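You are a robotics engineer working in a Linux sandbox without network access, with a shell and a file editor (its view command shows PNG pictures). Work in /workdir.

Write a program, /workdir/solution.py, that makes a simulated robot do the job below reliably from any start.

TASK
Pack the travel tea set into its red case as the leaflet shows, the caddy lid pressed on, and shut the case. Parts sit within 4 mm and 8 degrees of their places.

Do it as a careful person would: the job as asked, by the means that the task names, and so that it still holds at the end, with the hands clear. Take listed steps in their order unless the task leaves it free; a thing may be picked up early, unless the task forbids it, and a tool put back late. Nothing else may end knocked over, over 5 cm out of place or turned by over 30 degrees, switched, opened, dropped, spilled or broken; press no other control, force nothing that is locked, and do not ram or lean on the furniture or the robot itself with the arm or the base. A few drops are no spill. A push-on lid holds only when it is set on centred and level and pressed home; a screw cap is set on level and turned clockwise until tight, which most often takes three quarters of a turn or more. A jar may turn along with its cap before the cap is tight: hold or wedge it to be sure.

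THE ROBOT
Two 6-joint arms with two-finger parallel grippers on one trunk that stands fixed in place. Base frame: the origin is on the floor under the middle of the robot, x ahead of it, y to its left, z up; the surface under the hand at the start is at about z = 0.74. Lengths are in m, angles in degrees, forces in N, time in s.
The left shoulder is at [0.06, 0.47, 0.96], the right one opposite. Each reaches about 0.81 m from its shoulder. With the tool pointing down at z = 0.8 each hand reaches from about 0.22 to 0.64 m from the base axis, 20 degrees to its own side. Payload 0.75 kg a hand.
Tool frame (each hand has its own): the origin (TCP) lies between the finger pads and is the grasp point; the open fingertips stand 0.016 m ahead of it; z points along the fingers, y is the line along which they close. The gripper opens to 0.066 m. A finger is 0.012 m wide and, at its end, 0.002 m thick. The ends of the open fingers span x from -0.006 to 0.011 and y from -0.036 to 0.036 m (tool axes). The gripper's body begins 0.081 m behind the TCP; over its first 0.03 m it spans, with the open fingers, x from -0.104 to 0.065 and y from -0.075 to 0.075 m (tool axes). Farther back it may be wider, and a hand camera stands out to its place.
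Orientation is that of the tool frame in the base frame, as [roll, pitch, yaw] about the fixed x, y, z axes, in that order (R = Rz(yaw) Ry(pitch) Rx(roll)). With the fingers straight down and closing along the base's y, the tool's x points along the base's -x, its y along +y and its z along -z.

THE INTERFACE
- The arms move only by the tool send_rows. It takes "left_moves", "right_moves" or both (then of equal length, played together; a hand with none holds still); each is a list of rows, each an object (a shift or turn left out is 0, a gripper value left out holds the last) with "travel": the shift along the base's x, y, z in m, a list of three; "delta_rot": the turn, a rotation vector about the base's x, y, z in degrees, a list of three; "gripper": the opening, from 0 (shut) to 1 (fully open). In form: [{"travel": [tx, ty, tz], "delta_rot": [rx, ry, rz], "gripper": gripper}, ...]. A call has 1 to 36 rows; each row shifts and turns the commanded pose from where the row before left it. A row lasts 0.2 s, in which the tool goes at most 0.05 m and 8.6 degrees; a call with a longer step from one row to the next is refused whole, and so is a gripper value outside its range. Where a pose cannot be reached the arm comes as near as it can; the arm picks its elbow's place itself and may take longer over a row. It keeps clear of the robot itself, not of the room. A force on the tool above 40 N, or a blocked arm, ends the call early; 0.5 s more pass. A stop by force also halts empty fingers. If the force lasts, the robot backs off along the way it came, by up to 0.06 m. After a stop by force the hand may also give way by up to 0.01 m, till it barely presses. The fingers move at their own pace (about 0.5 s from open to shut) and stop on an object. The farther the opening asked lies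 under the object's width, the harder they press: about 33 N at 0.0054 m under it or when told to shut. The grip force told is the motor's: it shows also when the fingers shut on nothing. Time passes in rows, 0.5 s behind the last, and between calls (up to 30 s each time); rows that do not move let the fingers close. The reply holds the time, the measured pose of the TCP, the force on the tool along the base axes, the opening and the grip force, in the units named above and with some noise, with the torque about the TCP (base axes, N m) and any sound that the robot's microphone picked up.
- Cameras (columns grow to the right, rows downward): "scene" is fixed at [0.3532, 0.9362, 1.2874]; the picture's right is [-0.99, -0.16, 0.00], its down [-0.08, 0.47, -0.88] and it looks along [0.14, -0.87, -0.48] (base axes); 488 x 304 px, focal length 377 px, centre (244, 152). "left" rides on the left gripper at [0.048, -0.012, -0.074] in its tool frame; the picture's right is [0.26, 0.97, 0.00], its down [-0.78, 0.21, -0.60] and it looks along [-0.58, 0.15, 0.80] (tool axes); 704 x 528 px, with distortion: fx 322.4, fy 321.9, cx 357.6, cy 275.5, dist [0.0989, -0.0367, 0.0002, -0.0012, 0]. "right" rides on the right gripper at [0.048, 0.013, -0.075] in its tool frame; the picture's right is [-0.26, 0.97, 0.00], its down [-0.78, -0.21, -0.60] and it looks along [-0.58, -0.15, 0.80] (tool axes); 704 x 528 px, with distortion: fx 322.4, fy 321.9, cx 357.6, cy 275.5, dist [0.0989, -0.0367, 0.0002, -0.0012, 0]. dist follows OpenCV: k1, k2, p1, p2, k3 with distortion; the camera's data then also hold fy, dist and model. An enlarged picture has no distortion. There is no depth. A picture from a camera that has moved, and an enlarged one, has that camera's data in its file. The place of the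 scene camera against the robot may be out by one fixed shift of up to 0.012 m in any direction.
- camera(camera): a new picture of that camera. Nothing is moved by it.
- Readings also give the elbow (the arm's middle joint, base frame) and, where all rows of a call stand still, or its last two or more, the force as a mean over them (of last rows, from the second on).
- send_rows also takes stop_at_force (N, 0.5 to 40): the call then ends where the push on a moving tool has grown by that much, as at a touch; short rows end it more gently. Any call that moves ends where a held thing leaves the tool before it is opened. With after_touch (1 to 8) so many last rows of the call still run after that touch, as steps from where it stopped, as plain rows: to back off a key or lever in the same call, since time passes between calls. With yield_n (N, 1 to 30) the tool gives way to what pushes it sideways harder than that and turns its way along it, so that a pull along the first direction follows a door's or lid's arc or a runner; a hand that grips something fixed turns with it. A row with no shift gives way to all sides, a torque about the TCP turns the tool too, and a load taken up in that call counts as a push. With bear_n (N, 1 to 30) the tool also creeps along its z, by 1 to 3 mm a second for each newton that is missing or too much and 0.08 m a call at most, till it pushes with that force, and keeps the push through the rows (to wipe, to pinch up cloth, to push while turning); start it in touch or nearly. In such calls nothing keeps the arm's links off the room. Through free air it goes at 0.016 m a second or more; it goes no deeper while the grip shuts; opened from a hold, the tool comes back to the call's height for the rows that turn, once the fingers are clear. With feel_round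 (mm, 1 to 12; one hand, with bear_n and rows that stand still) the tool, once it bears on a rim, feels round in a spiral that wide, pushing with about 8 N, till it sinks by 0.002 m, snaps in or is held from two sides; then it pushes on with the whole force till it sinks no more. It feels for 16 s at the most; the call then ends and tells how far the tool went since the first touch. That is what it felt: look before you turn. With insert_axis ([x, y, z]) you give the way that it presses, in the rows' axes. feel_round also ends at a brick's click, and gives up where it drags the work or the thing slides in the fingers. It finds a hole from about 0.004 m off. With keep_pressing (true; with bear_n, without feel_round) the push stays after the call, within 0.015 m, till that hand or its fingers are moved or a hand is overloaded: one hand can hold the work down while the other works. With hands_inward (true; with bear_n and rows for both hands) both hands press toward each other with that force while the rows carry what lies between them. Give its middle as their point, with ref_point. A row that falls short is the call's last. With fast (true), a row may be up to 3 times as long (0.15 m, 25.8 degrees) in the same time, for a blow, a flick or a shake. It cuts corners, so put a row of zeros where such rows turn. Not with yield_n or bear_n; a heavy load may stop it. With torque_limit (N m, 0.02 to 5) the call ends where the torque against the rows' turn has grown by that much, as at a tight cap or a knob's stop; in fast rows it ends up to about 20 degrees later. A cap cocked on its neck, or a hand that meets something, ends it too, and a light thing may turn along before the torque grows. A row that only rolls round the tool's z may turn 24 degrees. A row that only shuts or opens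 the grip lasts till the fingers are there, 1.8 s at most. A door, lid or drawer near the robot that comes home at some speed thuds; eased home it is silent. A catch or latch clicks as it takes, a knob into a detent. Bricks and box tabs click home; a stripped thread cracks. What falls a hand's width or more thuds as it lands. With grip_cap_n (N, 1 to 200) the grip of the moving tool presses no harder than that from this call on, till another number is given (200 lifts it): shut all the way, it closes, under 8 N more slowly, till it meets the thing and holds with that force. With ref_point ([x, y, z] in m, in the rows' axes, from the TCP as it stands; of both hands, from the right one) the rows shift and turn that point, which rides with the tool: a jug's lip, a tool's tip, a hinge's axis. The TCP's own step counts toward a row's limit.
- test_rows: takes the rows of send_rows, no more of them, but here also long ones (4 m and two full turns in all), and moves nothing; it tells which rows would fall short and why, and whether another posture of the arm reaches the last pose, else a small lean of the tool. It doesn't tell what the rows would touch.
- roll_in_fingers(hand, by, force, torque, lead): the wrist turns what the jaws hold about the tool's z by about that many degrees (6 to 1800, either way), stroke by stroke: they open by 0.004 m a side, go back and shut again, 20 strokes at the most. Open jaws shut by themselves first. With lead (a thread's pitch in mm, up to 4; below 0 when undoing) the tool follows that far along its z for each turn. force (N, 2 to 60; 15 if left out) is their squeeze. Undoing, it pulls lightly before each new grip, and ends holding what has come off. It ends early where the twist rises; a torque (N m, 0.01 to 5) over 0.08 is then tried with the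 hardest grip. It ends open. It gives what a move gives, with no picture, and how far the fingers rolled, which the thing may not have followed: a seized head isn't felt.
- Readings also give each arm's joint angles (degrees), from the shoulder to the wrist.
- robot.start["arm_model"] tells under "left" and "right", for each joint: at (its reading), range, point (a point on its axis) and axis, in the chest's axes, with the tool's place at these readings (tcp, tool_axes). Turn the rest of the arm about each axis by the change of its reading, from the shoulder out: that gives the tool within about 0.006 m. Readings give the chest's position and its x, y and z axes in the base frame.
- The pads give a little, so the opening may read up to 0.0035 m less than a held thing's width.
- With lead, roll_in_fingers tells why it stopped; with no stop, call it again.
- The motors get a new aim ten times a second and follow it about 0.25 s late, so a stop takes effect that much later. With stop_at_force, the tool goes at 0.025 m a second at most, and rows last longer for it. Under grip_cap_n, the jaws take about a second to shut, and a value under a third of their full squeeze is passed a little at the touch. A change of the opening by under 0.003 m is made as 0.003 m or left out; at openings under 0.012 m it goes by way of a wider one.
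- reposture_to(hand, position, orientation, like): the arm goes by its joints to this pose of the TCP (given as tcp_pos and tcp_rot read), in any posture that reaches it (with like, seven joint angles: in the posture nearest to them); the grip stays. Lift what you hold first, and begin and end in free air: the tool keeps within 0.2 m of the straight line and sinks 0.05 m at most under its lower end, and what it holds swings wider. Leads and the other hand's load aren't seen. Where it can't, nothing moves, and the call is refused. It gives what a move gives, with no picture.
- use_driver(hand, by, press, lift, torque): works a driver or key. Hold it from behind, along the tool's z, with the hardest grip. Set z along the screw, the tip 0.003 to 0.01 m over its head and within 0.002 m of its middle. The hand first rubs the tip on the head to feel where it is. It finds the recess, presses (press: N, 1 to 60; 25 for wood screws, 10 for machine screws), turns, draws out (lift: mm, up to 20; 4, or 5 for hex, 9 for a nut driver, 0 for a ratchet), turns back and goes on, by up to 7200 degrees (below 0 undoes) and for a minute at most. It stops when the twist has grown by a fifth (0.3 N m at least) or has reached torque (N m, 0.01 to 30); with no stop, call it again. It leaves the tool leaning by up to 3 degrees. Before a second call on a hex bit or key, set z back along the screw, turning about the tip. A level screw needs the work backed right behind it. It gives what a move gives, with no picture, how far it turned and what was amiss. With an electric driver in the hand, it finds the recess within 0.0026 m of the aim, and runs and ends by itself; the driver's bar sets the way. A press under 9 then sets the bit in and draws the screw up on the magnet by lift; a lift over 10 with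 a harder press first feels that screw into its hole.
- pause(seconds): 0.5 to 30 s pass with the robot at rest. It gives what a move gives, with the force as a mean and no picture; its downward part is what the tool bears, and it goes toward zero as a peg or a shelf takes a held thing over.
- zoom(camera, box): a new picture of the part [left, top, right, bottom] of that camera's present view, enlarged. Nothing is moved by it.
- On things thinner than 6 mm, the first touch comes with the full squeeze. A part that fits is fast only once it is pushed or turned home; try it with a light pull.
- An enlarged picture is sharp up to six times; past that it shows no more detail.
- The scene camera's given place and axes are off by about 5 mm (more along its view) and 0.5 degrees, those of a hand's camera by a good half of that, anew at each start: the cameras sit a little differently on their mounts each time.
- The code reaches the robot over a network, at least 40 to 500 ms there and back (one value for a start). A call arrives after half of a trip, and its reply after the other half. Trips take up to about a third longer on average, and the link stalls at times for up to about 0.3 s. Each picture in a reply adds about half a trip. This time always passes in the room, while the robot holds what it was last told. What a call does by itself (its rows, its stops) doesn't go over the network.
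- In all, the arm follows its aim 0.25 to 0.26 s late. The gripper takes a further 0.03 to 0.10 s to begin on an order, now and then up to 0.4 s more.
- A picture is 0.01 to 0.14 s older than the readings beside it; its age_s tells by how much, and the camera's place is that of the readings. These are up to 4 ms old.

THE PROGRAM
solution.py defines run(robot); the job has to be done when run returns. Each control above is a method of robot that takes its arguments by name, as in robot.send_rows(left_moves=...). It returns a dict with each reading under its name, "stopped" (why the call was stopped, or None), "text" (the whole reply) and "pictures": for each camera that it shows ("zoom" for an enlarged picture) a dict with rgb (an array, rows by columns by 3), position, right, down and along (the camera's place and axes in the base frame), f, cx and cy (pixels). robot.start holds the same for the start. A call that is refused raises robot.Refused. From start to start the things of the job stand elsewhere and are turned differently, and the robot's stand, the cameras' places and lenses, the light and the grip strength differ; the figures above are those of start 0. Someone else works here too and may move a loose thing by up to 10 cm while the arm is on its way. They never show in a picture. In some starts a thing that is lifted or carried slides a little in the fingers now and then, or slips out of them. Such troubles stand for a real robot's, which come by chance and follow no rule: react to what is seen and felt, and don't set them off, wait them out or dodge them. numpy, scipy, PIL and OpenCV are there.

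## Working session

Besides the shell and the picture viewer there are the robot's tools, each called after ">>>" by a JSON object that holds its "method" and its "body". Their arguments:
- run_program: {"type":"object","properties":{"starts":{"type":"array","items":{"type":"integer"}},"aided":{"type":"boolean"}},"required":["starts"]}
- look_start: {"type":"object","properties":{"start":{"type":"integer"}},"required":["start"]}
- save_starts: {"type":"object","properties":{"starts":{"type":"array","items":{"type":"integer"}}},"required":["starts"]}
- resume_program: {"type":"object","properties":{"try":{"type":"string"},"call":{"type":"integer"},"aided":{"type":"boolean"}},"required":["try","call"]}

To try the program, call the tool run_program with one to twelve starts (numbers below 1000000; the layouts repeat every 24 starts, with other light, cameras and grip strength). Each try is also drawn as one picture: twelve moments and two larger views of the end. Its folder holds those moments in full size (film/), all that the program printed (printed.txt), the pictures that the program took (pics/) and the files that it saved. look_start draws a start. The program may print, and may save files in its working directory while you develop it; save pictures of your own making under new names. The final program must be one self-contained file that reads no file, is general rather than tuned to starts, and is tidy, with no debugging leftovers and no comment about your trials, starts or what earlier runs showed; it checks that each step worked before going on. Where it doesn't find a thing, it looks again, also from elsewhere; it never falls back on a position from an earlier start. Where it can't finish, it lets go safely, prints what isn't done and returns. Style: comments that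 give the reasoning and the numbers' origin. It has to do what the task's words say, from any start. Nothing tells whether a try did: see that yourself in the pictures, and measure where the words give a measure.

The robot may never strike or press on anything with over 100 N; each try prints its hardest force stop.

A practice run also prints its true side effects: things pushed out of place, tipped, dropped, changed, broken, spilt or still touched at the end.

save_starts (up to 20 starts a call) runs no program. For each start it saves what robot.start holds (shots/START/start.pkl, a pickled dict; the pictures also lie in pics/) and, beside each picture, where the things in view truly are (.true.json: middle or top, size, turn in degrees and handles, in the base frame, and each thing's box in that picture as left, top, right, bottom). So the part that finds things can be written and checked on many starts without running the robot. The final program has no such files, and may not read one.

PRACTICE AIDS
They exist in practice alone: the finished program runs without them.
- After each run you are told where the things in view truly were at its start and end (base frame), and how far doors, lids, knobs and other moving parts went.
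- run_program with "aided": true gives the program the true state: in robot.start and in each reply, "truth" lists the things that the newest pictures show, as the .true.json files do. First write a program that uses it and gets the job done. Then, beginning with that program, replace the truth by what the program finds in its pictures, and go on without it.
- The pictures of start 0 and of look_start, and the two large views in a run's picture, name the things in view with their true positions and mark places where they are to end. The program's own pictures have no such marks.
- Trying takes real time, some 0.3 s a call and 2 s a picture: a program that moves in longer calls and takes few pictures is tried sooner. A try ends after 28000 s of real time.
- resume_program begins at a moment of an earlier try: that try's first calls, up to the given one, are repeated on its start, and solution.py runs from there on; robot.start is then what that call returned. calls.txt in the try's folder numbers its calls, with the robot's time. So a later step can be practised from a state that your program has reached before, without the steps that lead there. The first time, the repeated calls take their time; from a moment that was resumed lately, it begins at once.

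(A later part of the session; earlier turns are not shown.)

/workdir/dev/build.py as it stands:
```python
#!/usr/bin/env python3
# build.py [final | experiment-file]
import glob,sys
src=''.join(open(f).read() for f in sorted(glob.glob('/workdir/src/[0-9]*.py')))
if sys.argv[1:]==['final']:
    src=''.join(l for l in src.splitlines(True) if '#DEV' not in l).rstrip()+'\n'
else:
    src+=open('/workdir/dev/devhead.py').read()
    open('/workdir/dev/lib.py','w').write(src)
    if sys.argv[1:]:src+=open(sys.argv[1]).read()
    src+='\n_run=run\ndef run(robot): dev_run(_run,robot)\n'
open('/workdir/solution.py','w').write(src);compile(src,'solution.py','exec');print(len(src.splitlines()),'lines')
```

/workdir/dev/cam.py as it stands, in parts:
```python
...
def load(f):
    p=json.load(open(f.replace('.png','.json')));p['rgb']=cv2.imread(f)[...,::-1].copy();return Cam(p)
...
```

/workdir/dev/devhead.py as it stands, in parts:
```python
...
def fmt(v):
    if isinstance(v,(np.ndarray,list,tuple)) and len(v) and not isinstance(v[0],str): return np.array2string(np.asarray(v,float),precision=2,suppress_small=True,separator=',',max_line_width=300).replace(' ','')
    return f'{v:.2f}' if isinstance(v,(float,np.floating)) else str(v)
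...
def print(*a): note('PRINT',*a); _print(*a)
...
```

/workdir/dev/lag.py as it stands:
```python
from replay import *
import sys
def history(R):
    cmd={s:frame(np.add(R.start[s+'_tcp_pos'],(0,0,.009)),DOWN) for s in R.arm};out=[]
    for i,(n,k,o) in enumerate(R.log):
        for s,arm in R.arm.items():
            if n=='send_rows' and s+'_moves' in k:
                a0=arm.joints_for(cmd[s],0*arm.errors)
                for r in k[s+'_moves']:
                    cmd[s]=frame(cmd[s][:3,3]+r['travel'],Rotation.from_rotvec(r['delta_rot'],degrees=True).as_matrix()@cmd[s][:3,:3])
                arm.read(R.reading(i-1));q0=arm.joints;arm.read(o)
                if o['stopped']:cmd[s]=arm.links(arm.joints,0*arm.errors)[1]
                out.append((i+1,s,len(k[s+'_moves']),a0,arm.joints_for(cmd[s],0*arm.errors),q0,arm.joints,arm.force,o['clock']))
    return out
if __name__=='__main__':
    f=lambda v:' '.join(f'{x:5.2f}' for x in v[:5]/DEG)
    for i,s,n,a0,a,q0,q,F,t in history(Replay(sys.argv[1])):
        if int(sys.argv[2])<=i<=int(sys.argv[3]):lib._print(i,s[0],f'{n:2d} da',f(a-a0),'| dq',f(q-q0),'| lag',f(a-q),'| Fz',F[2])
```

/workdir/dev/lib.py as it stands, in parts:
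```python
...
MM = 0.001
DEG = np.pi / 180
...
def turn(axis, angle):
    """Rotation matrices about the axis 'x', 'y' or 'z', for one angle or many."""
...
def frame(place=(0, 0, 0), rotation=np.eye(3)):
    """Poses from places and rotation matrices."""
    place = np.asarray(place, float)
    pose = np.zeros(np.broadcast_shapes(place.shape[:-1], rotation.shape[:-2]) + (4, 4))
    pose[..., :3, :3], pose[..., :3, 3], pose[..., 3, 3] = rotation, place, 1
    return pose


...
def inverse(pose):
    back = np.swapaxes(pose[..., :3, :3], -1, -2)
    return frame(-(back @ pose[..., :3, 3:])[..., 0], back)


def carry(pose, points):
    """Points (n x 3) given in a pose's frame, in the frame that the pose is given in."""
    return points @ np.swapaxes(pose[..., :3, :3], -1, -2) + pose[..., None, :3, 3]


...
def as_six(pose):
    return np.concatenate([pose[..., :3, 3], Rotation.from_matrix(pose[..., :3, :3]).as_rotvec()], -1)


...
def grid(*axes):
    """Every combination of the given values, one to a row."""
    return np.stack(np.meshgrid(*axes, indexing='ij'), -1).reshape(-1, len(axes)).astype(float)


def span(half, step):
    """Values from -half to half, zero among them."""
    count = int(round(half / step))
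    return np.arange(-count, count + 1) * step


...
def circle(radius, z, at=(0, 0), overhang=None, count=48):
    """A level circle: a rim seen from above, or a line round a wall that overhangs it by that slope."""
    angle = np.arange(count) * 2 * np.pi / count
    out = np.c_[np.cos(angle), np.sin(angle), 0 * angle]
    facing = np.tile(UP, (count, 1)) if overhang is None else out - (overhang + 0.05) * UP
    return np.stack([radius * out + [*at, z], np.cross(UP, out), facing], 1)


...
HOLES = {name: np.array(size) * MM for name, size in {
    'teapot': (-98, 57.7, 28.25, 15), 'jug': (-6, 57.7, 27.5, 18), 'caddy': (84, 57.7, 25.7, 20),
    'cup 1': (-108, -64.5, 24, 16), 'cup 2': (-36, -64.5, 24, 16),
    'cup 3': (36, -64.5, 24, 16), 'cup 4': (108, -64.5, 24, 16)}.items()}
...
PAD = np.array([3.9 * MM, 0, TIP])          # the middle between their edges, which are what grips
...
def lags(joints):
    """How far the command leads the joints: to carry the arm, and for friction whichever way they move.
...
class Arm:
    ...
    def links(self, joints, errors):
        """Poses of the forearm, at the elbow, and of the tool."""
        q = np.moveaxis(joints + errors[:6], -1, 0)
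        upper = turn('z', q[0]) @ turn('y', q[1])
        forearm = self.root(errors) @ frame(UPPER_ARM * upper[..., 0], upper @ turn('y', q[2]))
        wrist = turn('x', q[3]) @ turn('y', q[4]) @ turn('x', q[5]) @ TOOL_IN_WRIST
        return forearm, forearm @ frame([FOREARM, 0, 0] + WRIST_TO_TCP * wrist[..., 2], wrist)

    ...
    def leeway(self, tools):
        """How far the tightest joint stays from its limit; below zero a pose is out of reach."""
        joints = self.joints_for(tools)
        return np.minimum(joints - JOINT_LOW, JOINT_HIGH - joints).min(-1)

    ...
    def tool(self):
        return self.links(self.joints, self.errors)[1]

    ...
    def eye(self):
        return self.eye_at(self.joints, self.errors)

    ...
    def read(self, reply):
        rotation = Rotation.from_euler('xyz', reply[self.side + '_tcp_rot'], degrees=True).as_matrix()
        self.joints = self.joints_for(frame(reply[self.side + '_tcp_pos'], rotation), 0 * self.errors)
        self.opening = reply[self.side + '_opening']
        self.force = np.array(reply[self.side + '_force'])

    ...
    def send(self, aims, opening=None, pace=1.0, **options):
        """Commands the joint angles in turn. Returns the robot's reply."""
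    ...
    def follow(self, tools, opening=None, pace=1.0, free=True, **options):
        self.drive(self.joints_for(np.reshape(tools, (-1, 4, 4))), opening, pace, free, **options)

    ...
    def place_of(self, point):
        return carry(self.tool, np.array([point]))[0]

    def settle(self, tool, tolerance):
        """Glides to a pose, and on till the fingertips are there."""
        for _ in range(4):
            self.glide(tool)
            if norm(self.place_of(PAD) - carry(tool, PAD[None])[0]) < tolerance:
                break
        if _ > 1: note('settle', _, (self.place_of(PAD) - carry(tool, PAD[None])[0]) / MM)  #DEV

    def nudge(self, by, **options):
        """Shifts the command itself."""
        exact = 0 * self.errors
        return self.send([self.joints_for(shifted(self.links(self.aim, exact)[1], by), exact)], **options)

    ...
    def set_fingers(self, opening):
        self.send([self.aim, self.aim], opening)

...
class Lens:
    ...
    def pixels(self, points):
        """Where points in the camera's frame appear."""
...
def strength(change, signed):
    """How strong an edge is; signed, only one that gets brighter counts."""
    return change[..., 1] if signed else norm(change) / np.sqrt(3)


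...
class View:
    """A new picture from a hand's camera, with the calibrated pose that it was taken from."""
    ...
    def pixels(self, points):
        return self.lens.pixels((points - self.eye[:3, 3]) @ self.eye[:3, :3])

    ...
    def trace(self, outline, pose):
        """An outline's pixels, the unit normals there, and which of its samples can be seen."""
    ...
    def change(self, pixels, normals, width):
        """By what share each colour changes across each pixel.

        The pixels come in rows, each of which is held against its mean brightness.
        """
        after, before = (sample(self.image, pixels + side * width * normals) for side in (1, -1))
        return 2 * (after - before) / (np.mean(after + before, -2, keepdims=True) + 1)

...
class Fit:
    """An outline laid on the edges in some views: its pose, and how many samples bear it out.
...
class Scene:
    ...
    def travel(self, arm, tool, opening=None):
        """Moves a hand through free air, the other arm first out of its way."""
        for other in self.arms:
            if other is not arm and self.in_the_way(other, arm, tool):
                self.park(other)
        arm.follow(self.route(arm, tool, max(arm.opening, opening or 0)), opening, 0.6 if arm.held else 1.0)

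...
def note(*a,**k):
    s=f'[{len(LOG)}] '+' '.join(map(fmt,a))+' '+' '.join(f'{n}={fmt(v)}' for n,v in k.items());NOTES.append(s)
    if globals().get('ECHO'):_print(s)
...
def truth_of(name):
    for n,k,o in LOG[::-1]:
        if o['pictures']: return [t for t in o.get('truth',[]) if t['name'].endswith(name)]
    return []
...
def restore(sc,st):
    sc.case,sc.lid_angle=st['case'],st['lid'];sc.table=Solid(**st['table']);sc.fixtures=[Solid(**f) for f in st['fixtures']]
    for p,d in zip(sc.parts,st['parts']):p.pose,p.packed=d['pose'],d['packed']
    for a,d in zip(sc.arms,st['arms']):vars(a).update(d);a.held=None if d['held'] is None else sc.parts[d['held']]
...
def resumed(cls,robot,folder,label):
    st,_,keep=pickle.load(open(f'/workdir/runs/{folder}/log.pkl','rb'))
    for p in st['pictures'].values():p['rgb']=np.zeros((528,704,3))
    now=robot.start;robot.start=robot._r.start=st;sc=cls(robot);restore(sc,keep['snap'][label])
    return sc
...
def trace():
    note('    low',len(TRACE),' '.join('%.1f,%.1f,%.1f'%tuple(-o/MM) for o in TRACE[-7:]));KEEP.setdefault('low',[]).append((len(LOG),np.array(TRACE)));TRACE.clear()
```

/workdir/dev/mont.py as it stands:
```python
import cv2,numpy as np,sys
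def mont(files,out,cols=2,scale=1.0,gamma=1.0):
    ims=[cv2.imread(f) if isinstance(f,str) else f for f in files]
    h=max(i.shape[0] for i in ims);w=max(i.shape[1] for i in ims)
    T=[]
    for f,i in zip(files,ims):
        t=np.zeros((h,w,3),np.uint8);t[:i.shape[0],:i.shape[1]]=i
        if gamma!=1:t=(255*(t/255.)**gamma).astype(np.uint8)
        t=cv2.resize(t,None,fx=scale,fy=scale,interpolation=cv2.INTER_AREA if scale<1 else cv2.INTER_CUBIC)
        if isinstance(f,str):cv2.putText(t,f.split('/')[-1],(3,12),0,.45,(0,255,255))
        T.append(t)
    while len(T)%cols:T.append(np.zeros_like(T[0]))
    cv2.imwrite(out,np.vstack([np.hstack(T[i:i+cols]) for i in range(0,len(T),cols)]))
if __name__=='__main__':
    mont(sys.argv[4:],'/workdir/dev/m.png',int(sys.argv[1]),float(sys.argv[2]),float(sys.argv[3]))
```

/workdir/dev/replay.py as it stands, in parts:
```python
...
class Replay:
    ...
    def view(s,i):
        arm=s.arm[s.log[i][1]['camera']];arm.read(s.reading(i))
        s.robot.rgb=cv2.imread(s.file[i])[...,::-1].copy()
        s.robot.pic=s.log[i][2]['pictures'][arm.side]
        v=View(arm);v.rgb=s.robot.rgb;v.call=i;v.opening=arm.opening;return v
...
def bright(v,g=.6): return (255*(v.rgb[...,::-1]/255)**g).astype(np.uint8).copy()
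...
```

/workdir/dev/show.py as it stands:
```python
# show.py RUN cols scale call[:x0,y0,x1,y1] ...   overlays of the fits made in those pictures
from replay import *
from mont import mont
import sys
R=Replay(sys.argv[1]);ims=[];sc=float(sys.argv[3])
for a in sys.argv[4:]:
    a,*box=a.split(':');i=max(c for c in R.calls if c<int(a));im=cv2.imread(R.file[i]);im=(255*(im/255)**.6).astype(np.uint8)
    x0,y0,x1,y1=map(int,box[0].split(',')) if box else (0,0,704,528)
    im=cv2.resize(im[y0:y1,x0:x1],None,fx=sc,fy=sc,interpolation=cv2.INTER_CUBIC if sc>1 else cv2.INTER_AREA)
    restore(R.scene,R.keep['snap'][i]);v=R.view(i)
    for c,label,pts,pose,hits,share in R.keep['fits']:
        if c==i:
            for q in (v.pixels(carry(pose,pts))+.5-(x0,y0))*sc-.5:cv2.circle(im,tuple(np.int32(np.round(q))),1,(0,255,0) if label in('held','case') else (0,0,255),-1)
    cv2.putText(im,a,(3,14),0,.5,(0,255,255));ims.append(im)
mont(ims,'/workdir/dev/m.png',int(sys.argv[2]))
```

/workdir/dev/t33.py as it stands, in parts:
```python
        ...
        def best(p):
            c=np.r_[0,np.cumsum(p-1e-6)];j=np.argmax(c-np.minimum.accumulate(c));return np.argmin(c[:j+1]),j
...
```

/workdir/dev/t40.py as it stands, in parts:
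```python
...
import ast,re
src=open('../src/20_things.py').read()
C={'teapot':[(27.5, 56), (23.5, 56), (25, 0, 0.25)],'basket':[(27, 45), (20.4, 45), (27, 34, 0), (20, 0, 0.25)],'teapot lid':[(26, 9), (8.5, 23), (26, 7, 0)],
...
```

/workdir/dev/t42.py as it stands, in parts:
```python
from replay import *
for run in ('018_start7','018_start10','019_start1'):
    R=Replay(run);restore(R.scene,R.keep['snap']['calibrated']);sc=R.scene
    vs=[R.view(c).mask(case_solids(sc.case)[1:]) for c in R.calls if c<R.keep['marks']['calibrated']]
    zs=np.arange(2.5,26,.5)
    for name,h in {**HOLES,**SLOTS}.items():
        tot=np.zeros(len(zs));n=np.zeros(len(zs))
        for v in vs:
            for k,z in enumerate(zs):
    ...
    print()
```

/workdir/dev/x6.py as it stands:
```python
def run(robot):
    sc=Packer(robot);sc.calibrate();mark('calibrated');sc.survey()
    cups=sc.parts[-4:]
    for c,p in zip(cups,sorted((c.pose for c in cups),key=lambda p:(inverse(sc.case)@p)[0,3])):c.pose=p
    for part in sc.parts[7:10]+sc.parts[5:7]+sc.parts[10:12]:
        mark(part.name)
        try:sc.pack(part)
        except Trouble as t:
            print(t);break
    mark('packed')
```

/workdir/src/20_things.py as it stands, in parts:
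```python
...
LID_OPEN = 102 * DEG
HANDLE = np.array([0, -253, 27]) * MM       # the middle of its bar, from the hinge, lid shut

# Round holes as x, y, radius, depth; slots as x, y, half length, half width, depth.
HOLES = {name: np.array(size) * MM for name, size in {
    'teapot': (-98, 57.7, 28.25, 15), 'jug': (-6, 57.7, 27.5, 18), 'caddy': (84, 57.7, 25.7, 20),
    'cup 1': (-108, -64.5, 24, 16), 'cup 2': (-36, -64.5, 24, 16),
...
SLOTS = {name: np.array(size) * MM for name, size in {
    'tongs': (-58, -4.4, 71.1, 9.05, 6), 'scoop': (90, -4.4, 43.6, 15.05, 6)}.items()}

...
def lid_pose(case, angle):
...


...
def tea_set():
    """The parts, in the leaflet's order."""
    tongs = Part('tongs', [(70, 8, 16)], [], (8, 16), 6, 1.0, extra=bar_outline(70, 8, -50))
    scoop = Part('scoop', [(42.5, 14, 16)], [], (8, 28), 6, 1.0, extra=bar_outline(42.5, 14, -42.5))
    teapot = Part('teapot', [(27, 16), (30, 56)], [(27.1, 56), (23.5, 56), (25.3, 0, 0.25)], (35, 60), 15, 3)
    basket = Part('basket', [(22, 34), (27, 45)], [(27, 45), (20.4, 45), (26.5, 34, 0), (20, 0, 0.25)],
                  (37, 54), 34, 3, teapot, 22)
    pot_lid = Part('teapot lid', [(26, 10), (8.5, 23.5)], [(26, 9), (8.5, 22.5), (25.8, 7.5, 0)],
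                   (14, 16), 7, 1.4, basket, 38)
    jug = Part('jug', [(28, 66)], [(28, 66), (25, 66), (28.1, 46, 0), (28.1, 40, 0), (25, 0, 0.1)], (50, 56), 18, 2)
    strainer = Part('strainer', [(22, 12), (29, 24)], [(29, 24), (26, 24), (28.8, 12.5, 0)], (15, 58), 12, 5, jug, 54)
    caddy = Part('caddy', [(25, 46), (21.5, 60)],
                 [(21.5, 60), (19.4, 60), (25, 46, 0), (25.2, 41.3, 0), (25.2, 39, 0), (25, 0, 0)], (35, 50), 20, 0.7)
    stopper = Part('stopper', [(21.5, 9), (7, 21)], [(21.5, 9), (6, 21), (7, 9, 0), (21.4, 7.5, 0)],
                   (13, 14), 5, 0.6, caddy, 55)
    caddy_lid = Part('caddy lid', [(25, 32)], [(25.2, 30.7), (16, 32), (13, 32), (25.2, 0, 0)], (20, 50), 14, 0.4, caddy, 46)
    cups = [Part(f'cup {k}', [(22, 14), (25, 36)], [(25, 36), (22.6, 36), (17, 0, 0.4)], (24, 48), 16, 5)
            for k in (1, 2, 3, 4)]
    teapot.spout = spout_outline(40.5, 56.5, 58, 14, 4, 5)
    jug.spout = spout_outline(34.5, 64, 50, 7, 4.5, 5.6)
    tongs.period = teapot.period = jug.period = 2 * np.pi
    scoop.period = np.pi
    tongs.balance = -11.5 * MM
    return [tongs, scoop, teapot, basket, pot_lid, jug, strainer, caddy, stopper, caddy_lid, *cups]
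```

```bash
cd /workdir/dev && sed -i 's/^def print(\*a): note(.PRINT.,\*a); _print(\*a)/def print(*a,**k): note("PRINT",*a); _print(*a,**k)/' devhead.py && python3 build.py x6.py && python3 t42.py; cat > t43.py <<'E'
from lag import *
for run in('019_start1','013_start4'):
  R=Replay(run);H=history(R)
  for side in('left','right'):
    arm=R.arm[side];X=[];Y=[];N=[]
    for i,s,n,a0,a,q0,q,F,t in H:
        if s!=side:continue
        T=arm.links(q,0*arm.errors)[1];Ts=arm.links(q+1e-6*np.eye(6),0*arm.errors)[1]
        J=np.c_[(Ts[:,:3,3]-T[:3,3]),Rotation.from_matrix(Ts[:,:3,:3]@T[:3,:3].T).as_rotvec()]/1e-6
        X.append(a-q-lags(q)[0]);Y.append(J@np.r_[F,R.log[i-1][2][side+'_torque']]);N.append(n)
    X,Y=np.array(X),np.array(Y)
    print(run,side,len(X),'K',fmt([np.polyfit(X[:,k],Y[:,k],1)[0] for k in range(6)]),'corr',fmt([np.corrcoef(X[:,k],Y[:,k])[0,1] for k in range(6)]))
E
python3 t43.py
```

```text
1641 lines
teapot 2.5 0.85 | jug 2.5 0.85 | caddy 2.5 0.85 | cup 1 2.5 0.86 | cup 2 2.5 0.87 | cup 3 2.5 0.87 | cup 4 2.5 0.86 | tongs 2.5 0.83 | scoop 2.5 0.83 | 
teapot 2.5 0.85 | jug 2.5 0.86 | caddy 2.5 0.86 | cup 1 2.5 0.86 | cup 2 2.5 0.87 | cup 3 2.5 0.87 | cup 4 2.5 0.87 | tongs 2.5 0.84 | scoop 2.5 0.83 | 
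teapot 2.5 0.84 | jug 2.5 0.84 | caddy 2.5 0.85 | cup 1 2.5 0.86 | cup 2 2.5 0.87 | cup 3 2.5 0.87 | cup 4 2.5 0.86 | tongs 2.5 0.84 | scoop 2.5 0.83 | 
019_start1 left 101 K [-45.74,-188.05,-199.86,-4.55,-14.16,0.32] corr [-0.31,-0.67,-0.64,-0.1,-0.05,0.04]
019_start1 right 127 K [-49.99,-173.92,-103.87,-12.98,-15.4,-1.02] corr [-0.4,-0.78,-0.48,-0.3,-0.12,-0.12]
013_start4 left 79 K [34.41,16.37,-56.16,-8.25,2.99,-0.36] corr [0.12,0.09,-0.28,-0.18,0.01,-0.05]
013_start4 right 104 K [-63.41,-15.14,6.36,-0.06,-32.58,0.93] corr [-0.29,-0.08,0.03,-0.,-0.23,0.2]
```

```bash
cd /workdir/dev && sed -i 's/zs=np.arange(2.5,26,.5)/zs=np.arange(5,26,.5)/' t42.py && python3 t42.py; python3 - <<'E'
from replay import *
from mont import mont
R=Replay('019_start1');restore(R.scene,R.keep['snap'][125]);v=R.view(125);im=bright(v,1.3)
im=cv2.resize(im,None,fx=2,fy=2,interpolation=cv2.INTER_CUBIC)
for n in('jug','caddy'):
  h=HOLES[n]
  for z,c in((0,(0,255,0)),(16,(0,0,255)),(20,(255,0,0))):
    for q in (v.pixels(carry(R.scene.case,circle(h[2],-z*MM,h[:2])[:,0]))+.5)*2-.5:cv2.circle(im,tuple(np.int32(np.round(q))),1,c,-1)
cv2.imwrite('m.png',im[:600])
E
head -5 ../runs/019_start1/calls.txt; sed -n 244,252p ../runs/019_start1/calls.txt | cut -c1-150
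```

```text
teapot 14.5 0.72 | jug 5.0 0.73 | caddy 14.5 0.72 | cup 1 5.0 0.73 | cup 2 5.0 0.76 | cup 3 5.0 0.76 | cup 4 5.0 0.75 | tongs 7.0 0.73 | scoop 7.5 0.73 | 
teapot 14.5 0.75 | jug 14.5 0.75 | caddy 14.5 0.73 | cup 1 15.0 0.74 | cup 2 15.0 0.74 | cup 3 15.0 0.74 | cup 4 15.0 0.73 | tongs 7.5 0.75 | scoop 8.0 0.71 | 
teapot 15.0 0.77 | jug 15.0 0.75 | caddy 14.5 0.72 | cup 1 15.0 0.76 | cup 2 15.0 0.77 | cup 3 15.0 0.75 | cup 4 15.0 0.72 | tongs 7.0 0.8 | scoop 7.5 0.77 | 
1 1.7 s send_rows
2 3.2 s send_rows
3 3.5 s camera
4 9.4 s send_rows
5 12.6 s send_rows
244 419.9 s send_rows
245 420.9 s send_rows
246 421.8 s send_rows
247 422.8 s send_rows
248 424.2 s send_rows
249 426.4 s send_rows
250 428.3 s send_rows
251 428.6 s camera
252 439.4 s send_rows
```

View /workdir/dev/m.png

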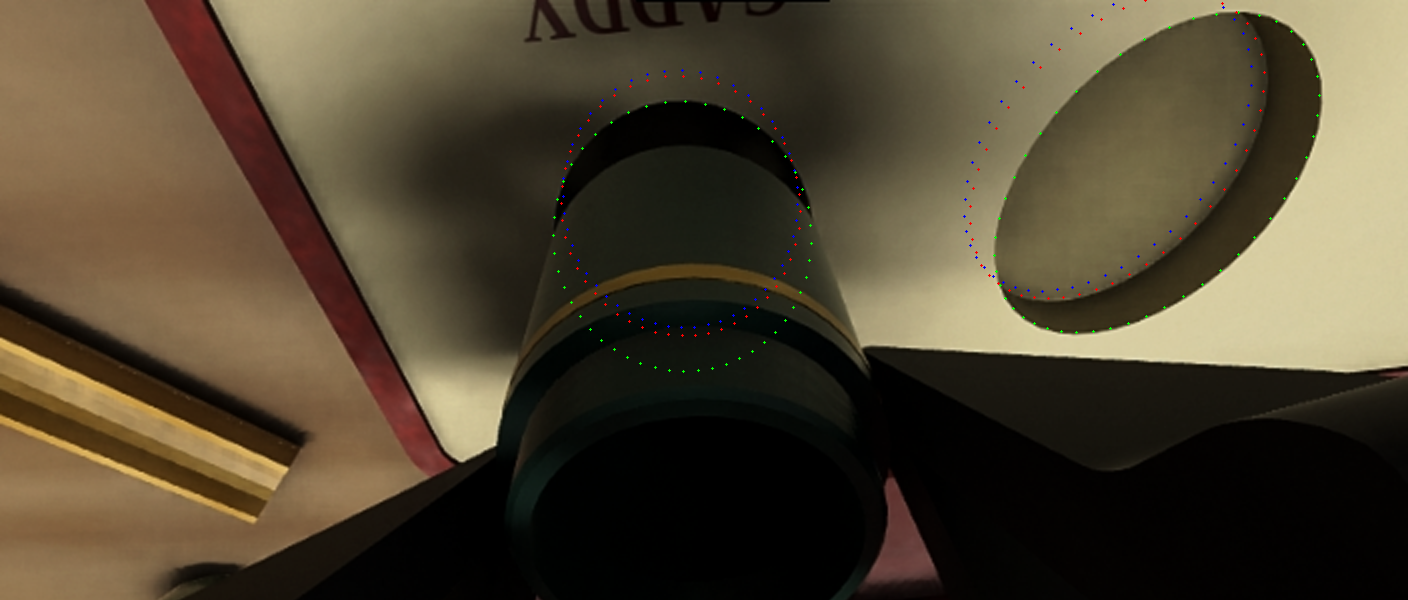

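```bash
cd /workdir/dev && python3 - <<'E'
from replay import *
R=Replay('013_start4')
for c in (234,):
    for t in R.log[c][2].get('truth',[]):print(c,t['name'],t.get('foot_top_z'),t.get('tilt'))
for c in (154,):
    for t in R.log[c][2].get('truth',[]):print(c,t['name'],t.get('foot_top_z'),t.get('tilt'))
E
cat > x10.py <<'E'
def run(robot):
    now=robot.start
    sc=resumed(Packer,robot,'019_start1',229);arm=sc.arms[0];arm.read(now)
    p0=arm.place_of(PAD)
    for n in (8,14,20,26,30):
        r=robot.send_rows(right_moves=[{'travel':[0,0,0]}]*12,bear_n=n,insert_axis=[0,0,-1]);arm.read(r)
        note(n,(arm.place_of(PAD)-p0)/MM,arm.force,[l for l in r['text'].split('\n') if not l.startswith(('left_','right_','chest'))])
    r=robot.pause(seconds=1);arm.read(r);note((arm.place_of(PAD)-p0)/MM,arm.force)
    View(arm);note(str(truth_of('caddy lid')))
E
python3 build.py x10.py
```

```text
234 tea case [0.74, 0.772] 0
234 clay teapot [0.754, 0.813] 0
234 infuser basket [0.776, 0.821] 0
234 porcelain jug [0.74, 0.807] 0
234 brass strainer [0.74, 0.764] 0
234 small tea caddy [0.74, 0.8] 0
234 caddy stopper [0.74, 0.761] 0
234 small tea cup [0.74, 0.776] 0
234 small tea cup [0.74, 0.776] 0
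234 small tea cup [0.74, 0.776] 0
234 small tea cup [0.74, 0.776] 0
234 bamboo tongs [0.763, 0.779] 0
234 bamboo scoop [0.763, 0.779] 0
234 caddy lid [0.74, 0.772] 0
234 tea case lid None None
234 leaflet [0.74, 1.005] 0
154 tea case [0.74, 0.772] 0
154 clay teapot [0.74, 0.799] 0
154 infuser basket [0.74, 0.785] 0
154 porcelain jug [0.74, 0.807] 0
154 brass strainer [0.74, 0.764] 0
154 small tea caddy [0.74, 0.8] 0
154 caddy stopper [0.74, 0.761] 0
154 small tea cup [0.74, 0.776] 0
154 small tea cup [0.74, 0.776] 0
154 small tea cup [0.74, 0.776] 0
154 small tea cup [0.74, 0.776] 0
154 bamboo tongs [0.763, 0.779] 0
154 bamboo scoop [0.763, 0.779] 0
154 caddy lid [0.74, 0.772] 0
154 tea case lid None None
1640 lines
```

>>> {"method": "resume_program", "body": {"try": "019_start1", "call": 247, "aided": true}}

```text
start 1: the program ran to its end; ended at 441 s after 7 calls; force stops 0; side effects: tea caddy lid is still touched; picture: runs/020_start1/film.png
truly, at the start (base frame, m): tea case middle [0.489, -0.226, 0.756], turned -86.0 degrees; clay teapot middle [0.329, -0.45, 0.769], turned -64.0 degrees; infuser basket middle [0.62, -0.006, 0.762], turned 65.0 degrees; porcelain jug middle [0.483, 0.105, 0.774], turned 81.0 degrees; brass strainer middle [0.463, -0.445, 0.752], turned -99.0 degrees; small tea caddy middle [0.451, 0.212, 0.77], turned -26.0 degrees; caddy stopper middle [0.632, 0.122, 0.75], turned -132.0 degrees; small tea cup middle [0.524, 0.012, 0.758], turned 169.0 degrees; small tea cup middle [0.341, 0.219, 0.758], turned 120.0 degrees; small tea cup middle [0.687, -0.476, 0.758], turned 120.0 degrees; small tea cup middle [0.498, -0.636, 0.758], turned -1.0 degrees; bamboo tongs middle [0.566, 0.241, 0.748], turned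 -103.0 degrees; bamboo scoop middle [0.593, -0.458, 0.748], turned -134.0 degrees; caddy lid middle [0.364, -0.585, 0.756], turned 14.0 degrees; tea case lid middle [0.682, -0.213, 0.874], turned to 102.0 degrees (shut 0.0, open 102.0)
truly, at the end (base frame, m): tea case middle [0.494, -0.225, 0.756], turned -85.0 degrees; clay teapot middle [0.329, -0.45, 0.769], turned -64.0 degrees; infuser basket middle [0.62, -0.006, 0.762], turned 65.0 degrees; porcelain jug middle [0.483, 0.105, 0.774], turned 81.0 degrees; brass strainer middle [0.463, -0.445, 0.752], turned -99.0 degrees; small tea caddy middle [0.56, -0.303, 0.784], turned -75.0 degrees; caddy stopper middle [0.561, -0.303, 0.819], turned -114.0 degrees; small tea cup middle [0.524, 0.012, 0.758], turned 169.0 degrees; small tea cup middle [0.341, 0.219, 0.758], turned 120.0 degrees; small tea cup middle [0.498, -0.636, 0.758], turned -1.0 degrees; bamboo tongs middle [0.566, 0.241, 0.748], turned -103.0 degrees; bamboo scoop middle [0.593, -0.458, 0.748], turned -134.0 degrees; caddy lid middle [0.56, -0.303, 0.818], turned 87.0 degrees; tea case lid middle [0.687, -0.209, 0.874], turned to 102.0 degrees (shut 0.0, open 102.0); yellow t-shirt middle [0.567, 0.704, 0.766], its own corners (two of the hem, then the upper outer ends) [[0.585, 0.696, 0.741], [0.551, 0.755, 0.741], [0.529, 0.791, 0.745], [0.633, 0.631, 0.741]], the middle of its top edge [0.567, 0.819, 0.741], 24% lying open
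truly, parts that move: tea case lid turns from 0 (shut) to 102 (open) degrees: 102 at the start, 102 to 102 on the way, 102 at the end
```

```bash
cd /workdir && ls -d runs/02*; cat runs/020*/notes.txt | cut -c1-500
```

```text
runs/020_start1
[1] 8 [3.59,1.38,-0.41] [-4.9,-1.3,9.9] ['clock: 426.0', "right joints allow a turn about the tool's z of: [210.0, -130.0]"] 
[2] SOUND heard: snap 
[2] 14 [4.89,2.42,-1.68] [-1.,-1.1,15.6] ['clock: 429.2', "right joints allow a turn about the tool's z of: [210.0, -130.0]", 'heard: snap'] 
[3] 20 [6.72,2.81,-2.43] [-4.1,-1.7,22.4] ['clock: 432.4', "right joints allow a turn about the tool's z of: [210.0, -130.0]"] 
[4] 26 [10.37,5.09,-19.03] [-0.1,0.6,21.2] ['clock: 435.6', "right joints allow a turn about the tool's z of: [210.0, -130.0]"] 
[5] 30 [12.21,5.75,-19.81] [-7.7,-2.6,35.2] ['clock: 438.7', "right joints allow a turn about the tool's z of: [210.0, -130.0]"] 
[6] [12.31,5.75,-19.8] [-7.4,-2.,35.] 
[7] [{'name': 'caddy lid', 'centre': [0.56, -0.303, 0.818], 'size': [0.05, 0.05, 0.032], 'yaw': 87.0, 'tilt': 1, 'foot_top_z': [0.802, 0.834]}] 
[7] real 38.36 cpu 0.11 
```

```bash
cd /workdir/dev && python3 show.py 019_start4 1 3 78:200,0,560,300
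```

```text
(no output)
```

View /workdir/dev/m.png

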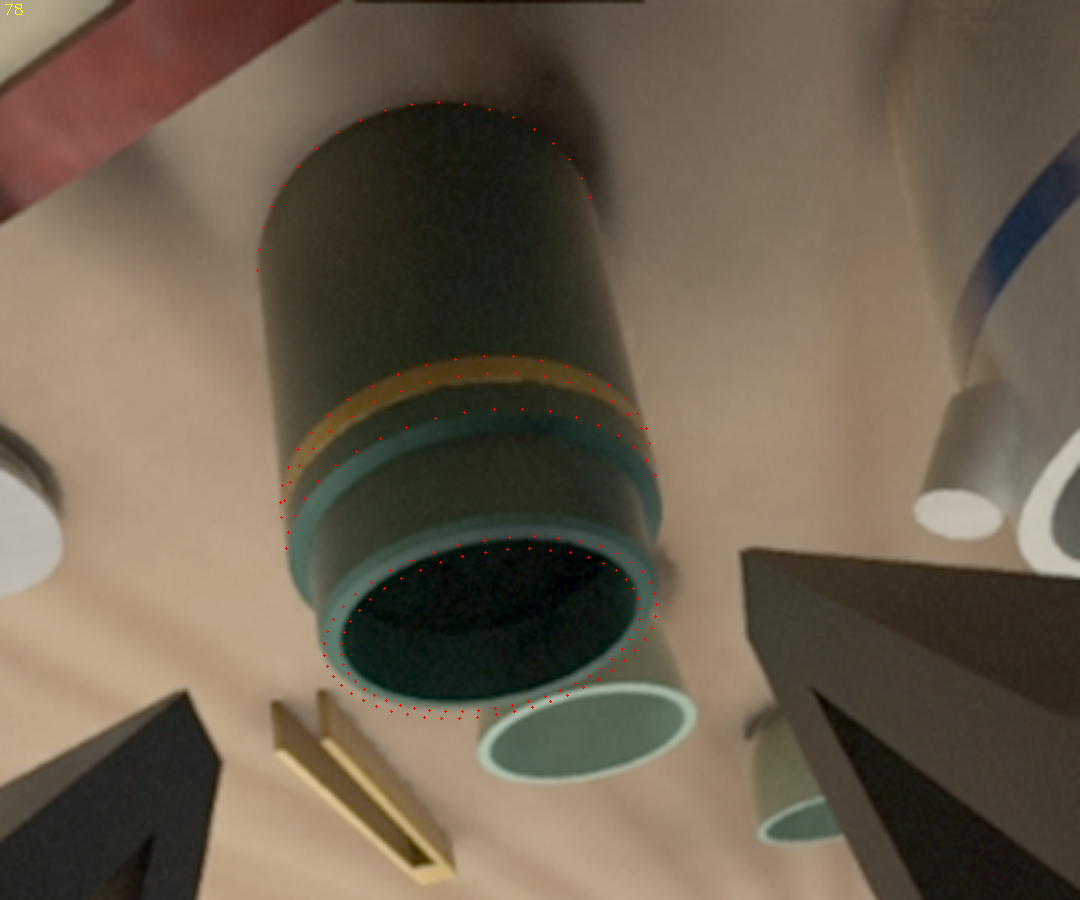

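```bash
cd /workdir/dev && cat > t44.py <<'E'
from replay import *
O=np.concatenate([circle(.0215,.06),circle(.0194,.06),circle(.025,0,(0,0),0)])
zs=np.arange(35,52,.25);tot=0
for run,cs in(('017_start4',(77,90)),('019_start4',(77,)),('019_start1',(77,87,90,92,106,109,120,123)),('017_start1',(88,91,94,121))):
    R=Replay(run)
    for c in cs:
        restore(R.scene,R.keep['snap'][c]);v=R.view(c);part=R.scene.parts[7]
        g=part.pose if v.arm.held is None else v.tool@v.arm.hold
        fits=[Fit([v],O,g@frame(d),[.01,.01,.002,DEG,DEG,.01],(6,4,3,2)) for d in grid(span(.004,.002),span(.004,.002),(0,))]
        f=max(fits,key=lambda f:f.hits);p=[]
        for z in zs:
            px,nr,seen=v.trace(circle(.025,z*MM,(0,0),.3),f.pose);s=strength(v.change(px[:,None],nr[:,None],1.),False)[:,0];p.append(np.mean(s[seen]))
        p=np.array(p);tot=tot+p
        print(run,c,fmt(f.share),fmt(as_six(inverse(g)@f.pose)/([MM]*3+[DEG]*3)),[(zs[k],round(p[k],2)) for k in range(1,len(zs)-1) if p[k]>max(p[k-1],p[k+1],.06)])
E
python3 t44.py | sed 's/np.float..//g'
```

```text
017_start4 77 0.71 [-0.54,1.34,-1.72,0.11,-0.01,-0.] [((39.75), (0.24)), ((43.25), (0.28)), ((47.5), (0.16)), ((50.25), (0.14))]
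017_start4 90 0.73 [0.3,-0.2,0.06,-0.24,-0.07,0.] [((35.5), (0.06)), ((36.25), (0.06)), ((38.0), (0.06)), ((39.75), (0.27)), ((43.25), (0.28)), ((46.5), (0.06)), ((47.5), (0.14)), ((49.0), (0.11))]
019_start4 77 0.78 [0.03,1.33,-1.28,0.19,-0.09,0.] [((39.5), (0.24)), ((43.5), (0.3)), ((47.5), (0.16)), ((50.5), (0.12))]
019_start1 77 0.91 [0.39,-0.45,-0.79,-0.13,-0.12,-0.] [((39.25), (0.27)), ((43.5), (0.29)), ((47.25), (0.19))]
019_start1 87 0.86 [-0.12,0.03,0.23,-0.08,-0.14,0.] [((39.5), (0.3)), ((43.0), (0.29)), ((48.0), (0.3))]
019_start1 90 0.89 [-0.2,-0.53,-0.03,0.11,-0.17,0.] [((39.5), (0.3)), ((42.75), (0.32)), ((47.75), (0.39))]
019_start1 92 0.91 [-0.25,-0.06,0.31,-0.59,-0.36,-0.] [((39.5), (0.3)), ((43.0), (0.3)), ((47.75), (0.3))]
019_start1 106 0.79 [-1.17,0.85,0.13,1.53,1.63,-0.] [((39.5), (0.28)), ((43.25), (0.27)), ((48.0), (0.16))]
019_start1 109 0.85 [0.44,0.85,-0.2,0.18,-0.05,0.] [((47.5), (0.13)), ((49.0), (0.07))]
019_start1 120 0.94 [0.24,0.01,0.15,0.12,-0.08,0.] [((39.5), (0.27)), ((43.25), (0.26)), ((48.0), (0.32))]
019_start1 123 0.93 [-0.1,0.27,0.34,0.05,-0.18,-0.] [((39.5), (0.31)), ((42.75), (0.28)), ((48.0), (0.43))]
017_start1 88 0.83 [-0.12,-0.04,0.23,-0.1,-0.2,0.] [((39.5), (0.3)), ((43.0), (0.28)), ((47.75), (0.29))]
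017_start1 91 0.90 [0.11,-0.82,0.54,-0.1,-0.22,0.] [((39.5), (0.31)), ((43.0), (0.29)), ((47.75), (0.39))]
017_start1 94 0.92 [-0.36,0.4,1.02,-0.34,-1.05,0.] [((39.5), (0.31)), ((43.0), (0.29)), ((47.75), (0.28))]
017_start1 121 0.94 [-0.1,-0.41,0.58,0.13,-0.16,0.] [((39.5), (0.26)), ((42.75), (0.26)), ((48.0), (0.32))]
numpy/_core/fromnumeric.py:3860: RuntimeWarning: Mean of empty slice.
  return _methods._mean(a, axis=axis, dtype=dtype,
numpy/_core/_methods.py:144: RuntimeWarning: invalid value encountered in scalar divide
  ret = ret.dtype.type(ret / rcount)
```

```bash
cd /workdir && python3 - <<'E'
p='src/20_things.py';s=open(p).read()
for a,b in [("[(25, 46), (21.5, 60)]","[(25, 48), (21.5, 60)]"),
("(25, 46, 0), (25.2, 41.3, 0), (25.2, 39, 0), (25, 0, 0)], (35, 50), 20, 0.7)","(25, 48, 0), (25.1, 43, 0), (25.1, 39.7, 0), (25, 0, 0)], (35, 50), 16, 0.7)"),
("(13, 14), 5, 0.6, caddy, 55)","(13, 14), 7, 0.6, caddy, 53)"),("(20, 50), 14, 0.4, caddy, 46)","(20, 50), 12, 0.4, caddy, 48)"),
("(35, 60), 15, 3)","(35, 60), 16, 3)"),("(50, 56), 18, 2)","(50, 56), 16, 2)"),("(8, 16), 6, 1.0","(8, 16), 7, 1.0"),("(8, 28), 6, 1.0","(8, 28), 7, 1.0"),
("# Round holes as x, y, radius, depth; slots as x, y, half length, half width, depth.","# Round holes as x, y, radius; slots as x, y, half length, half width."),
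("28.25, 15)","28.25)"),("27.5, 18)","27.5)"),("25.7, 20)","25.7)"),("24, 16)","24)"),("9.05, 6)","9.05)"),("15.05, 6)","15.05)")]:
    assert a in s,a; s=s.replace(a,b)
open(p,'w').write(s)
E
cat > dev/x11.py <<'E'
def handle_tools(case,angles,beta,gamma,flip):
    R=turn('x',-np.asarray(beta)-np.pi/2)@turn('y',gamma)@turn('z',flip)
    return lid_pose(case,angles)@frame(HANDLE,R)@frame((-PAD[0],0,-4*MM))
def run(robot):
    now=robot.start
    sc=resumed(Packer,robot,'019_start4','caddy')
    for a in sc.arms:a.read(now)
    A=np.linspace(LID_OPEN,0,35);best=None
    for arm in sc.arms:
      for flip in (0,np.pi):
        for g,b0,b1 in grid(span(30,10),np.arange(-70,0,10),np.arange(20,61,10))*DEG:
            T=handle_tools(sc.case,A,np.linspace(b0,b1,35),g,flip);lw=arm.leeway(T).min()
            if lw>4*DEG:
                c=max(-b0,b1)+.3*abs(g)+.1*(b1-b0)+abs(b1-45*DEG)
                if best is None or c<best[0]:best=(c,arm,T,(flip,g,b0,b1),lw)
    c,arm,T,par,lw=best;note(arm.side,np.array(par)/DEG,lw/DEG)
    def look(l):
        View(arm);t=truth_of('case lid')+truth_of('tea case');note(l,[str((x.get('now'),x['centre'],x.get('yaw'),x.get('tilt'))) for x in t],arm.force,arm.opening/MM)
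    sc.travel(arm,T[0]@frame((0,0,-.04)),24*MM);look('before')
    arm.settle(T[0],2*MM);look('at')
    arm.send([arm.aim]*6,0,grip_cap_n=8);look('grip')
    for a,b in((1,5),(5,10),(10,15),(15,20)):
        arm.follow(T[a:b],free=False,pace=.3);look(A[b-1]/DEG)
    arm.set_fingers(30*MM);robot.pause(seconds=2);look('open')
    arm.send([arm.aim]*6,0);look('grip')
    for a,b in((20,26),(26,31)):
        arm.follow(T[a:b],free=False,pace=.3);look(A[b-1]/DEG)
    arm.set_fingers(30*MM);robot.pause(seconds=2);look('open')
    arm.send([arm.aim]*6,0);look('grip')
    for k in range(31,35):
        arm.follow(T[k],free=False,pace=.1);look(A[k]/DEG)
    for k in range(5):
        arm.nudge((0,0,-4*MM));look('press')
E
python3 dev/build.py dev/x11.py
```

```text
1664 lines
```

>>> {"method": "resume_program", "body": {"try": "019_start4", "call": 75, "aided": true}}

```text
start 4: the program crashed; ended at 240 s after 32 calls; force stops 0; side effects: tea lid is still touched; picture: runs/021_start4/film.png
truly, at the start (base frame, m): tea case middle [0.41, -0.06, 0.756], turned -90.0 degrees; clay teapot middle [0.435, -0.472, 0.769], turned -164.0 degrees; infuser basket middle [0.527, 0.176, 0.762], turned 121.0 degrees; teapot lid middle [0.581, -0.265, 0.752], turned 152.0 degrees; porcelain jug middle [0.263, 0.16, 0.774], turned 84.0 degrees; brass strainer middle [0.341, -0.269, 0.752], turned 79.0 degrees; small tea caddy middle [0.346, 0.151, 0.77], turned 91.0 degrees; caddy stopper middle [0.44, 0.141, 0.75], turned 148.0 degrees; small tea cup middle [0.315, 0.362, 0.758], turned -157.0 degrees; small tea cup middle [0.36, 0.246, 0.758], turned 20.0 degrees; small tea cup middle [0.423, -0.309, 0.758], turned -15.0 degrees; small tea cup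 middle [0.325, -0.462, 0.758], turned 95.0 degrees; bamboo tongs middle [0.448, 0.31, 0.748], turned -102.0 degrees; bamboo scoop middle [0.552, -0.426, 0.748], turned 40.0 degrees; caddy lid middle [0.292, -0.383, 0.756], turned -122.0 degrees; tea case lid middle [0.603, -0.06, 0.874], turned to 102.0 degrees (shut 0.0, open 102.0)
truly, at the end (base frame, m): tea case middle [0.417, -0.054, 0.756], turned -92.0 degrees; infuser basket middle [0.527, 0.176, 0.762], turned 121.0 degrees; porcelain jug middle [0.263, 0.16, 0.774], turned 84.0 degrees; small tea caddy middle [0.346, 0.151, 0.77], turned 91.0 degrees; caddy stopper middle [0.44, 0.141, 0.75], turned 148.0 degrees; small tea cup middle [0.315, 0.362, 0.758], turned -157.0 degrees; small tea cup middle [0.36, 0.246, 0.758], turned 20.0 degrees; bamboo tongs middle [0.448, 0.31, 0.748], turned -102.0 degrees; caddy lid middle [0.292, -0.383, 0.756], turned -122.0 degrees; tea case lid middle [0.425, -0.054, 0.846], turned to 9.1 degrees (shut 0.0, open 102.0); leaflet middle [0.737, 0.307, 0.873], turned -91.0 degrees
truly, parts that move: tea case lid turns from 0 (shut) to 102 (open) degrees: 102 at the start, 9.1 to 102 on the way, 9.1 at the end
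Traceback (most recent call last):
  File "solution.py", line 1664, in run
    def run(robot): dev_run(_run,robot)
                    ~~~~~~~^^^^^^^^^^^^
  File "solution.py", line 1594, in dev_run
    try: f(Recorder(robot))
         ~^^^^^^^^^^^^^^^^^
  File "solution.py", line 1659, in run
    arm.follow(T[k],free=False,pace=.1);look(A[k]/DEG)
    ~~~~~~~~~~^^^^^^^^^^^^^^^^^^^^^^^^^
  File "solution.py", line 552, in follow
    self.drive(self.joints_for(np.reshape(tools, (-1, 4, 4))), opening, pace, free, **options)
    ~~~~~~~~~~^^^^^^^^^^^^^^^^^^^^^^^^^^^^^^^^^^^^^^^^^^^^^^^^^^^^^^^^^^^^^^^^^^^^^^^^^^^^^^^^
  File "solution.py", line 547, in drive
    self.send(aims + [aims[-1], aims[-1], self.resting(path[-1])], opening, pace, **options)
    ~~~~~~~~~^^^^^^^^^^^^^^^^^^^^^^^^^^^^^^^^^^^^^^^^^^^^^^^^^^^^^^^^^^^^^^^^^^^^^^^^^^^^^^^
  File "solution.py", line 532, in send
    raise Trouble(f'the {self.side} arm fell short')
<run_path>.Trouble: the right arm fell short
```

```bash
cd /workdir && cat runs/021*/notes.txt | cut -c1-200
```

```text
[0] right [0.,-20.,-50.,40.] 8.42 
[2] before ['(102.0, [0.603, -0.06, 0.874], None, None)', '(None, [0.41, -0.06, 0.756], -90.0, 0)'] [-2.3,-2.4,-3.7] 23.60 
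[5] at ['(102.0, [0.603, -0.06, 0.874], None, None)', '(None, [0.41, -0.06, 0.756], -90.0, 0)'] [9.,7.4,2.] 23.60 
[7] grip ['(102.0, [0.603, -0.06, 0.874], None, None)', '(None, [0.41, -0.06, 0.756], -90.0, 0)'] [3.2,2.,0.] 9.90 
[9] 90.00 ['(91.3, [0.583, -0.06, 0.887], None, None)', '(None, [0.41, -0.06, 0.756], -90.0, 0)'] [14.7,12.,5.1] 9.90 
[11] 75.00 ['(76.1, [0.551, -0.06, 0.899], None, None)', '(None, [0.41, -0.06, 0.756], -90.0, 0)'] [-3.5,-4.5,-4.3] 9.90 
[13] 60.00 ['(62.0, [0.519, -0.06, 0.902], None, None)', '(None, [0.41, -0.06, 0.756], -90.0, 0)'] [3.2,4.1,2.7] 9.90 
[15] 45.00 ['(46.9, [0.486, -0.058, 0.896], None, None)', '(None, [0.411, -0.058, 0.756], -90.0, 0)'] [-1.9,-4.3,-1.] 9.90 
[18] open ['(46.9, [0.486, -0.058, 0.896], None, None)', '(None, [0.411, -0.058, 0.756], -90.0, 0)'] [-0.4,-2.8,-0.3] 29.90 
[20] grip ['(46.8, [0.486, -0.058, 0.896], None, None)', '(None, [0.411, -0.058, 0.756], -90.0, 0)'] [1.2,0.8,-0.8] 9.70 
[22] 27.00 ['(27.9, [0.451, -0.056, 0.877], None, None)', '(None, [0.413, -0.055, 0.756], -91.0, 0)'] [-1.8,0.1,-0.4] 9.70 
[24] 12.00 ['(12.6, [0.427, -0.055, 0.853], None, None)', '(None, [0.414, -0.055, 0.756], -91.0, 0)'] [-1.8,-0.2,0.7] 9.70 
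[27] open ['(10.3, [0.424, -0.055, 0.849], None, None)', '(None, [0.414, -0.055, 0.756], -91.0, 0)'] [0.7,2.8,-1.8] 29.80 
[29] grip ['(12.4, [0.427, -0.055, 0.852], None, None)', '(None, [0.415, -0.054, 0.756], -91.0, 0)'] [-1.4,-0.5,0.3] 9.70 
[31] 9.00 ['(9.3, [0.423, -0.054, 0.847], None, None)', '(None, [0.415, -0.054, 0.756], -91.0, 0)'] [-0.7,2.,-0.6] 9.70 
[32] real 63.14 cpu 0.53 
```

```bash
cd /workdir/dev && python3 - <<'E'
import pickle,glob,cv2
from mont import mont
st,log,keep=pickle.load(open('../runs/021_start4/log.pkl','rb'))
print('\n'.join(l for l in log[-1][2]['text'].split('\n') if not l.startswith(('left_','chest'))))
fs=sorted(glob.glob('../runs/021_start4/pics/*right.png'));print(len(fs))
fs=fs[-13:]
ims=[cv2.resize(cv2.imread(f),None,fx=.7,fy=.7) for f in (fs[0],fs[2],fs[7],fs[-1])]
g=sorted(glob.glob('../runs/021_start4/film/*.png'));print(g[-4:])
ims+=[cv2.resize(cv2.imread(f),(493,370)) for f in (g[4],g[-3])]
mont(ims,'m.png',3)
E
```

```text
clock: 239.8
right_tcp_pos: [0.2933, -0.05, 0.8501]
right_tcp_rot: [-125.4, 16.4, -77.7]
right_force: [0.6, -2.2, 13.6]
right_torque: [-0.45, 1.0, 0.27]
right_opening: 0.0097
right_finger_force: 14.6
right_joint angles: [77.0, 26.1, 0.0, 117.7, -96.1, 42.1, 64.9]
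right_elbow: [0.1018, -0.2889, 1.2032]
right hand out of reach, approached as far as the arm can: row 5 (row 5: the arm would meet the robot's body; short by 0.004 m and 0.0 degrees)
right joints allow a turn about the tool's z of: [110.0, 0.0]
15
['../runs/021_start4/film/08_156s.png', '../runs/021_start4/film/09_190s.png', '../runs/021_start4/film/10_212s.png', '../runs/021_start4/film/11_240s.png']
```

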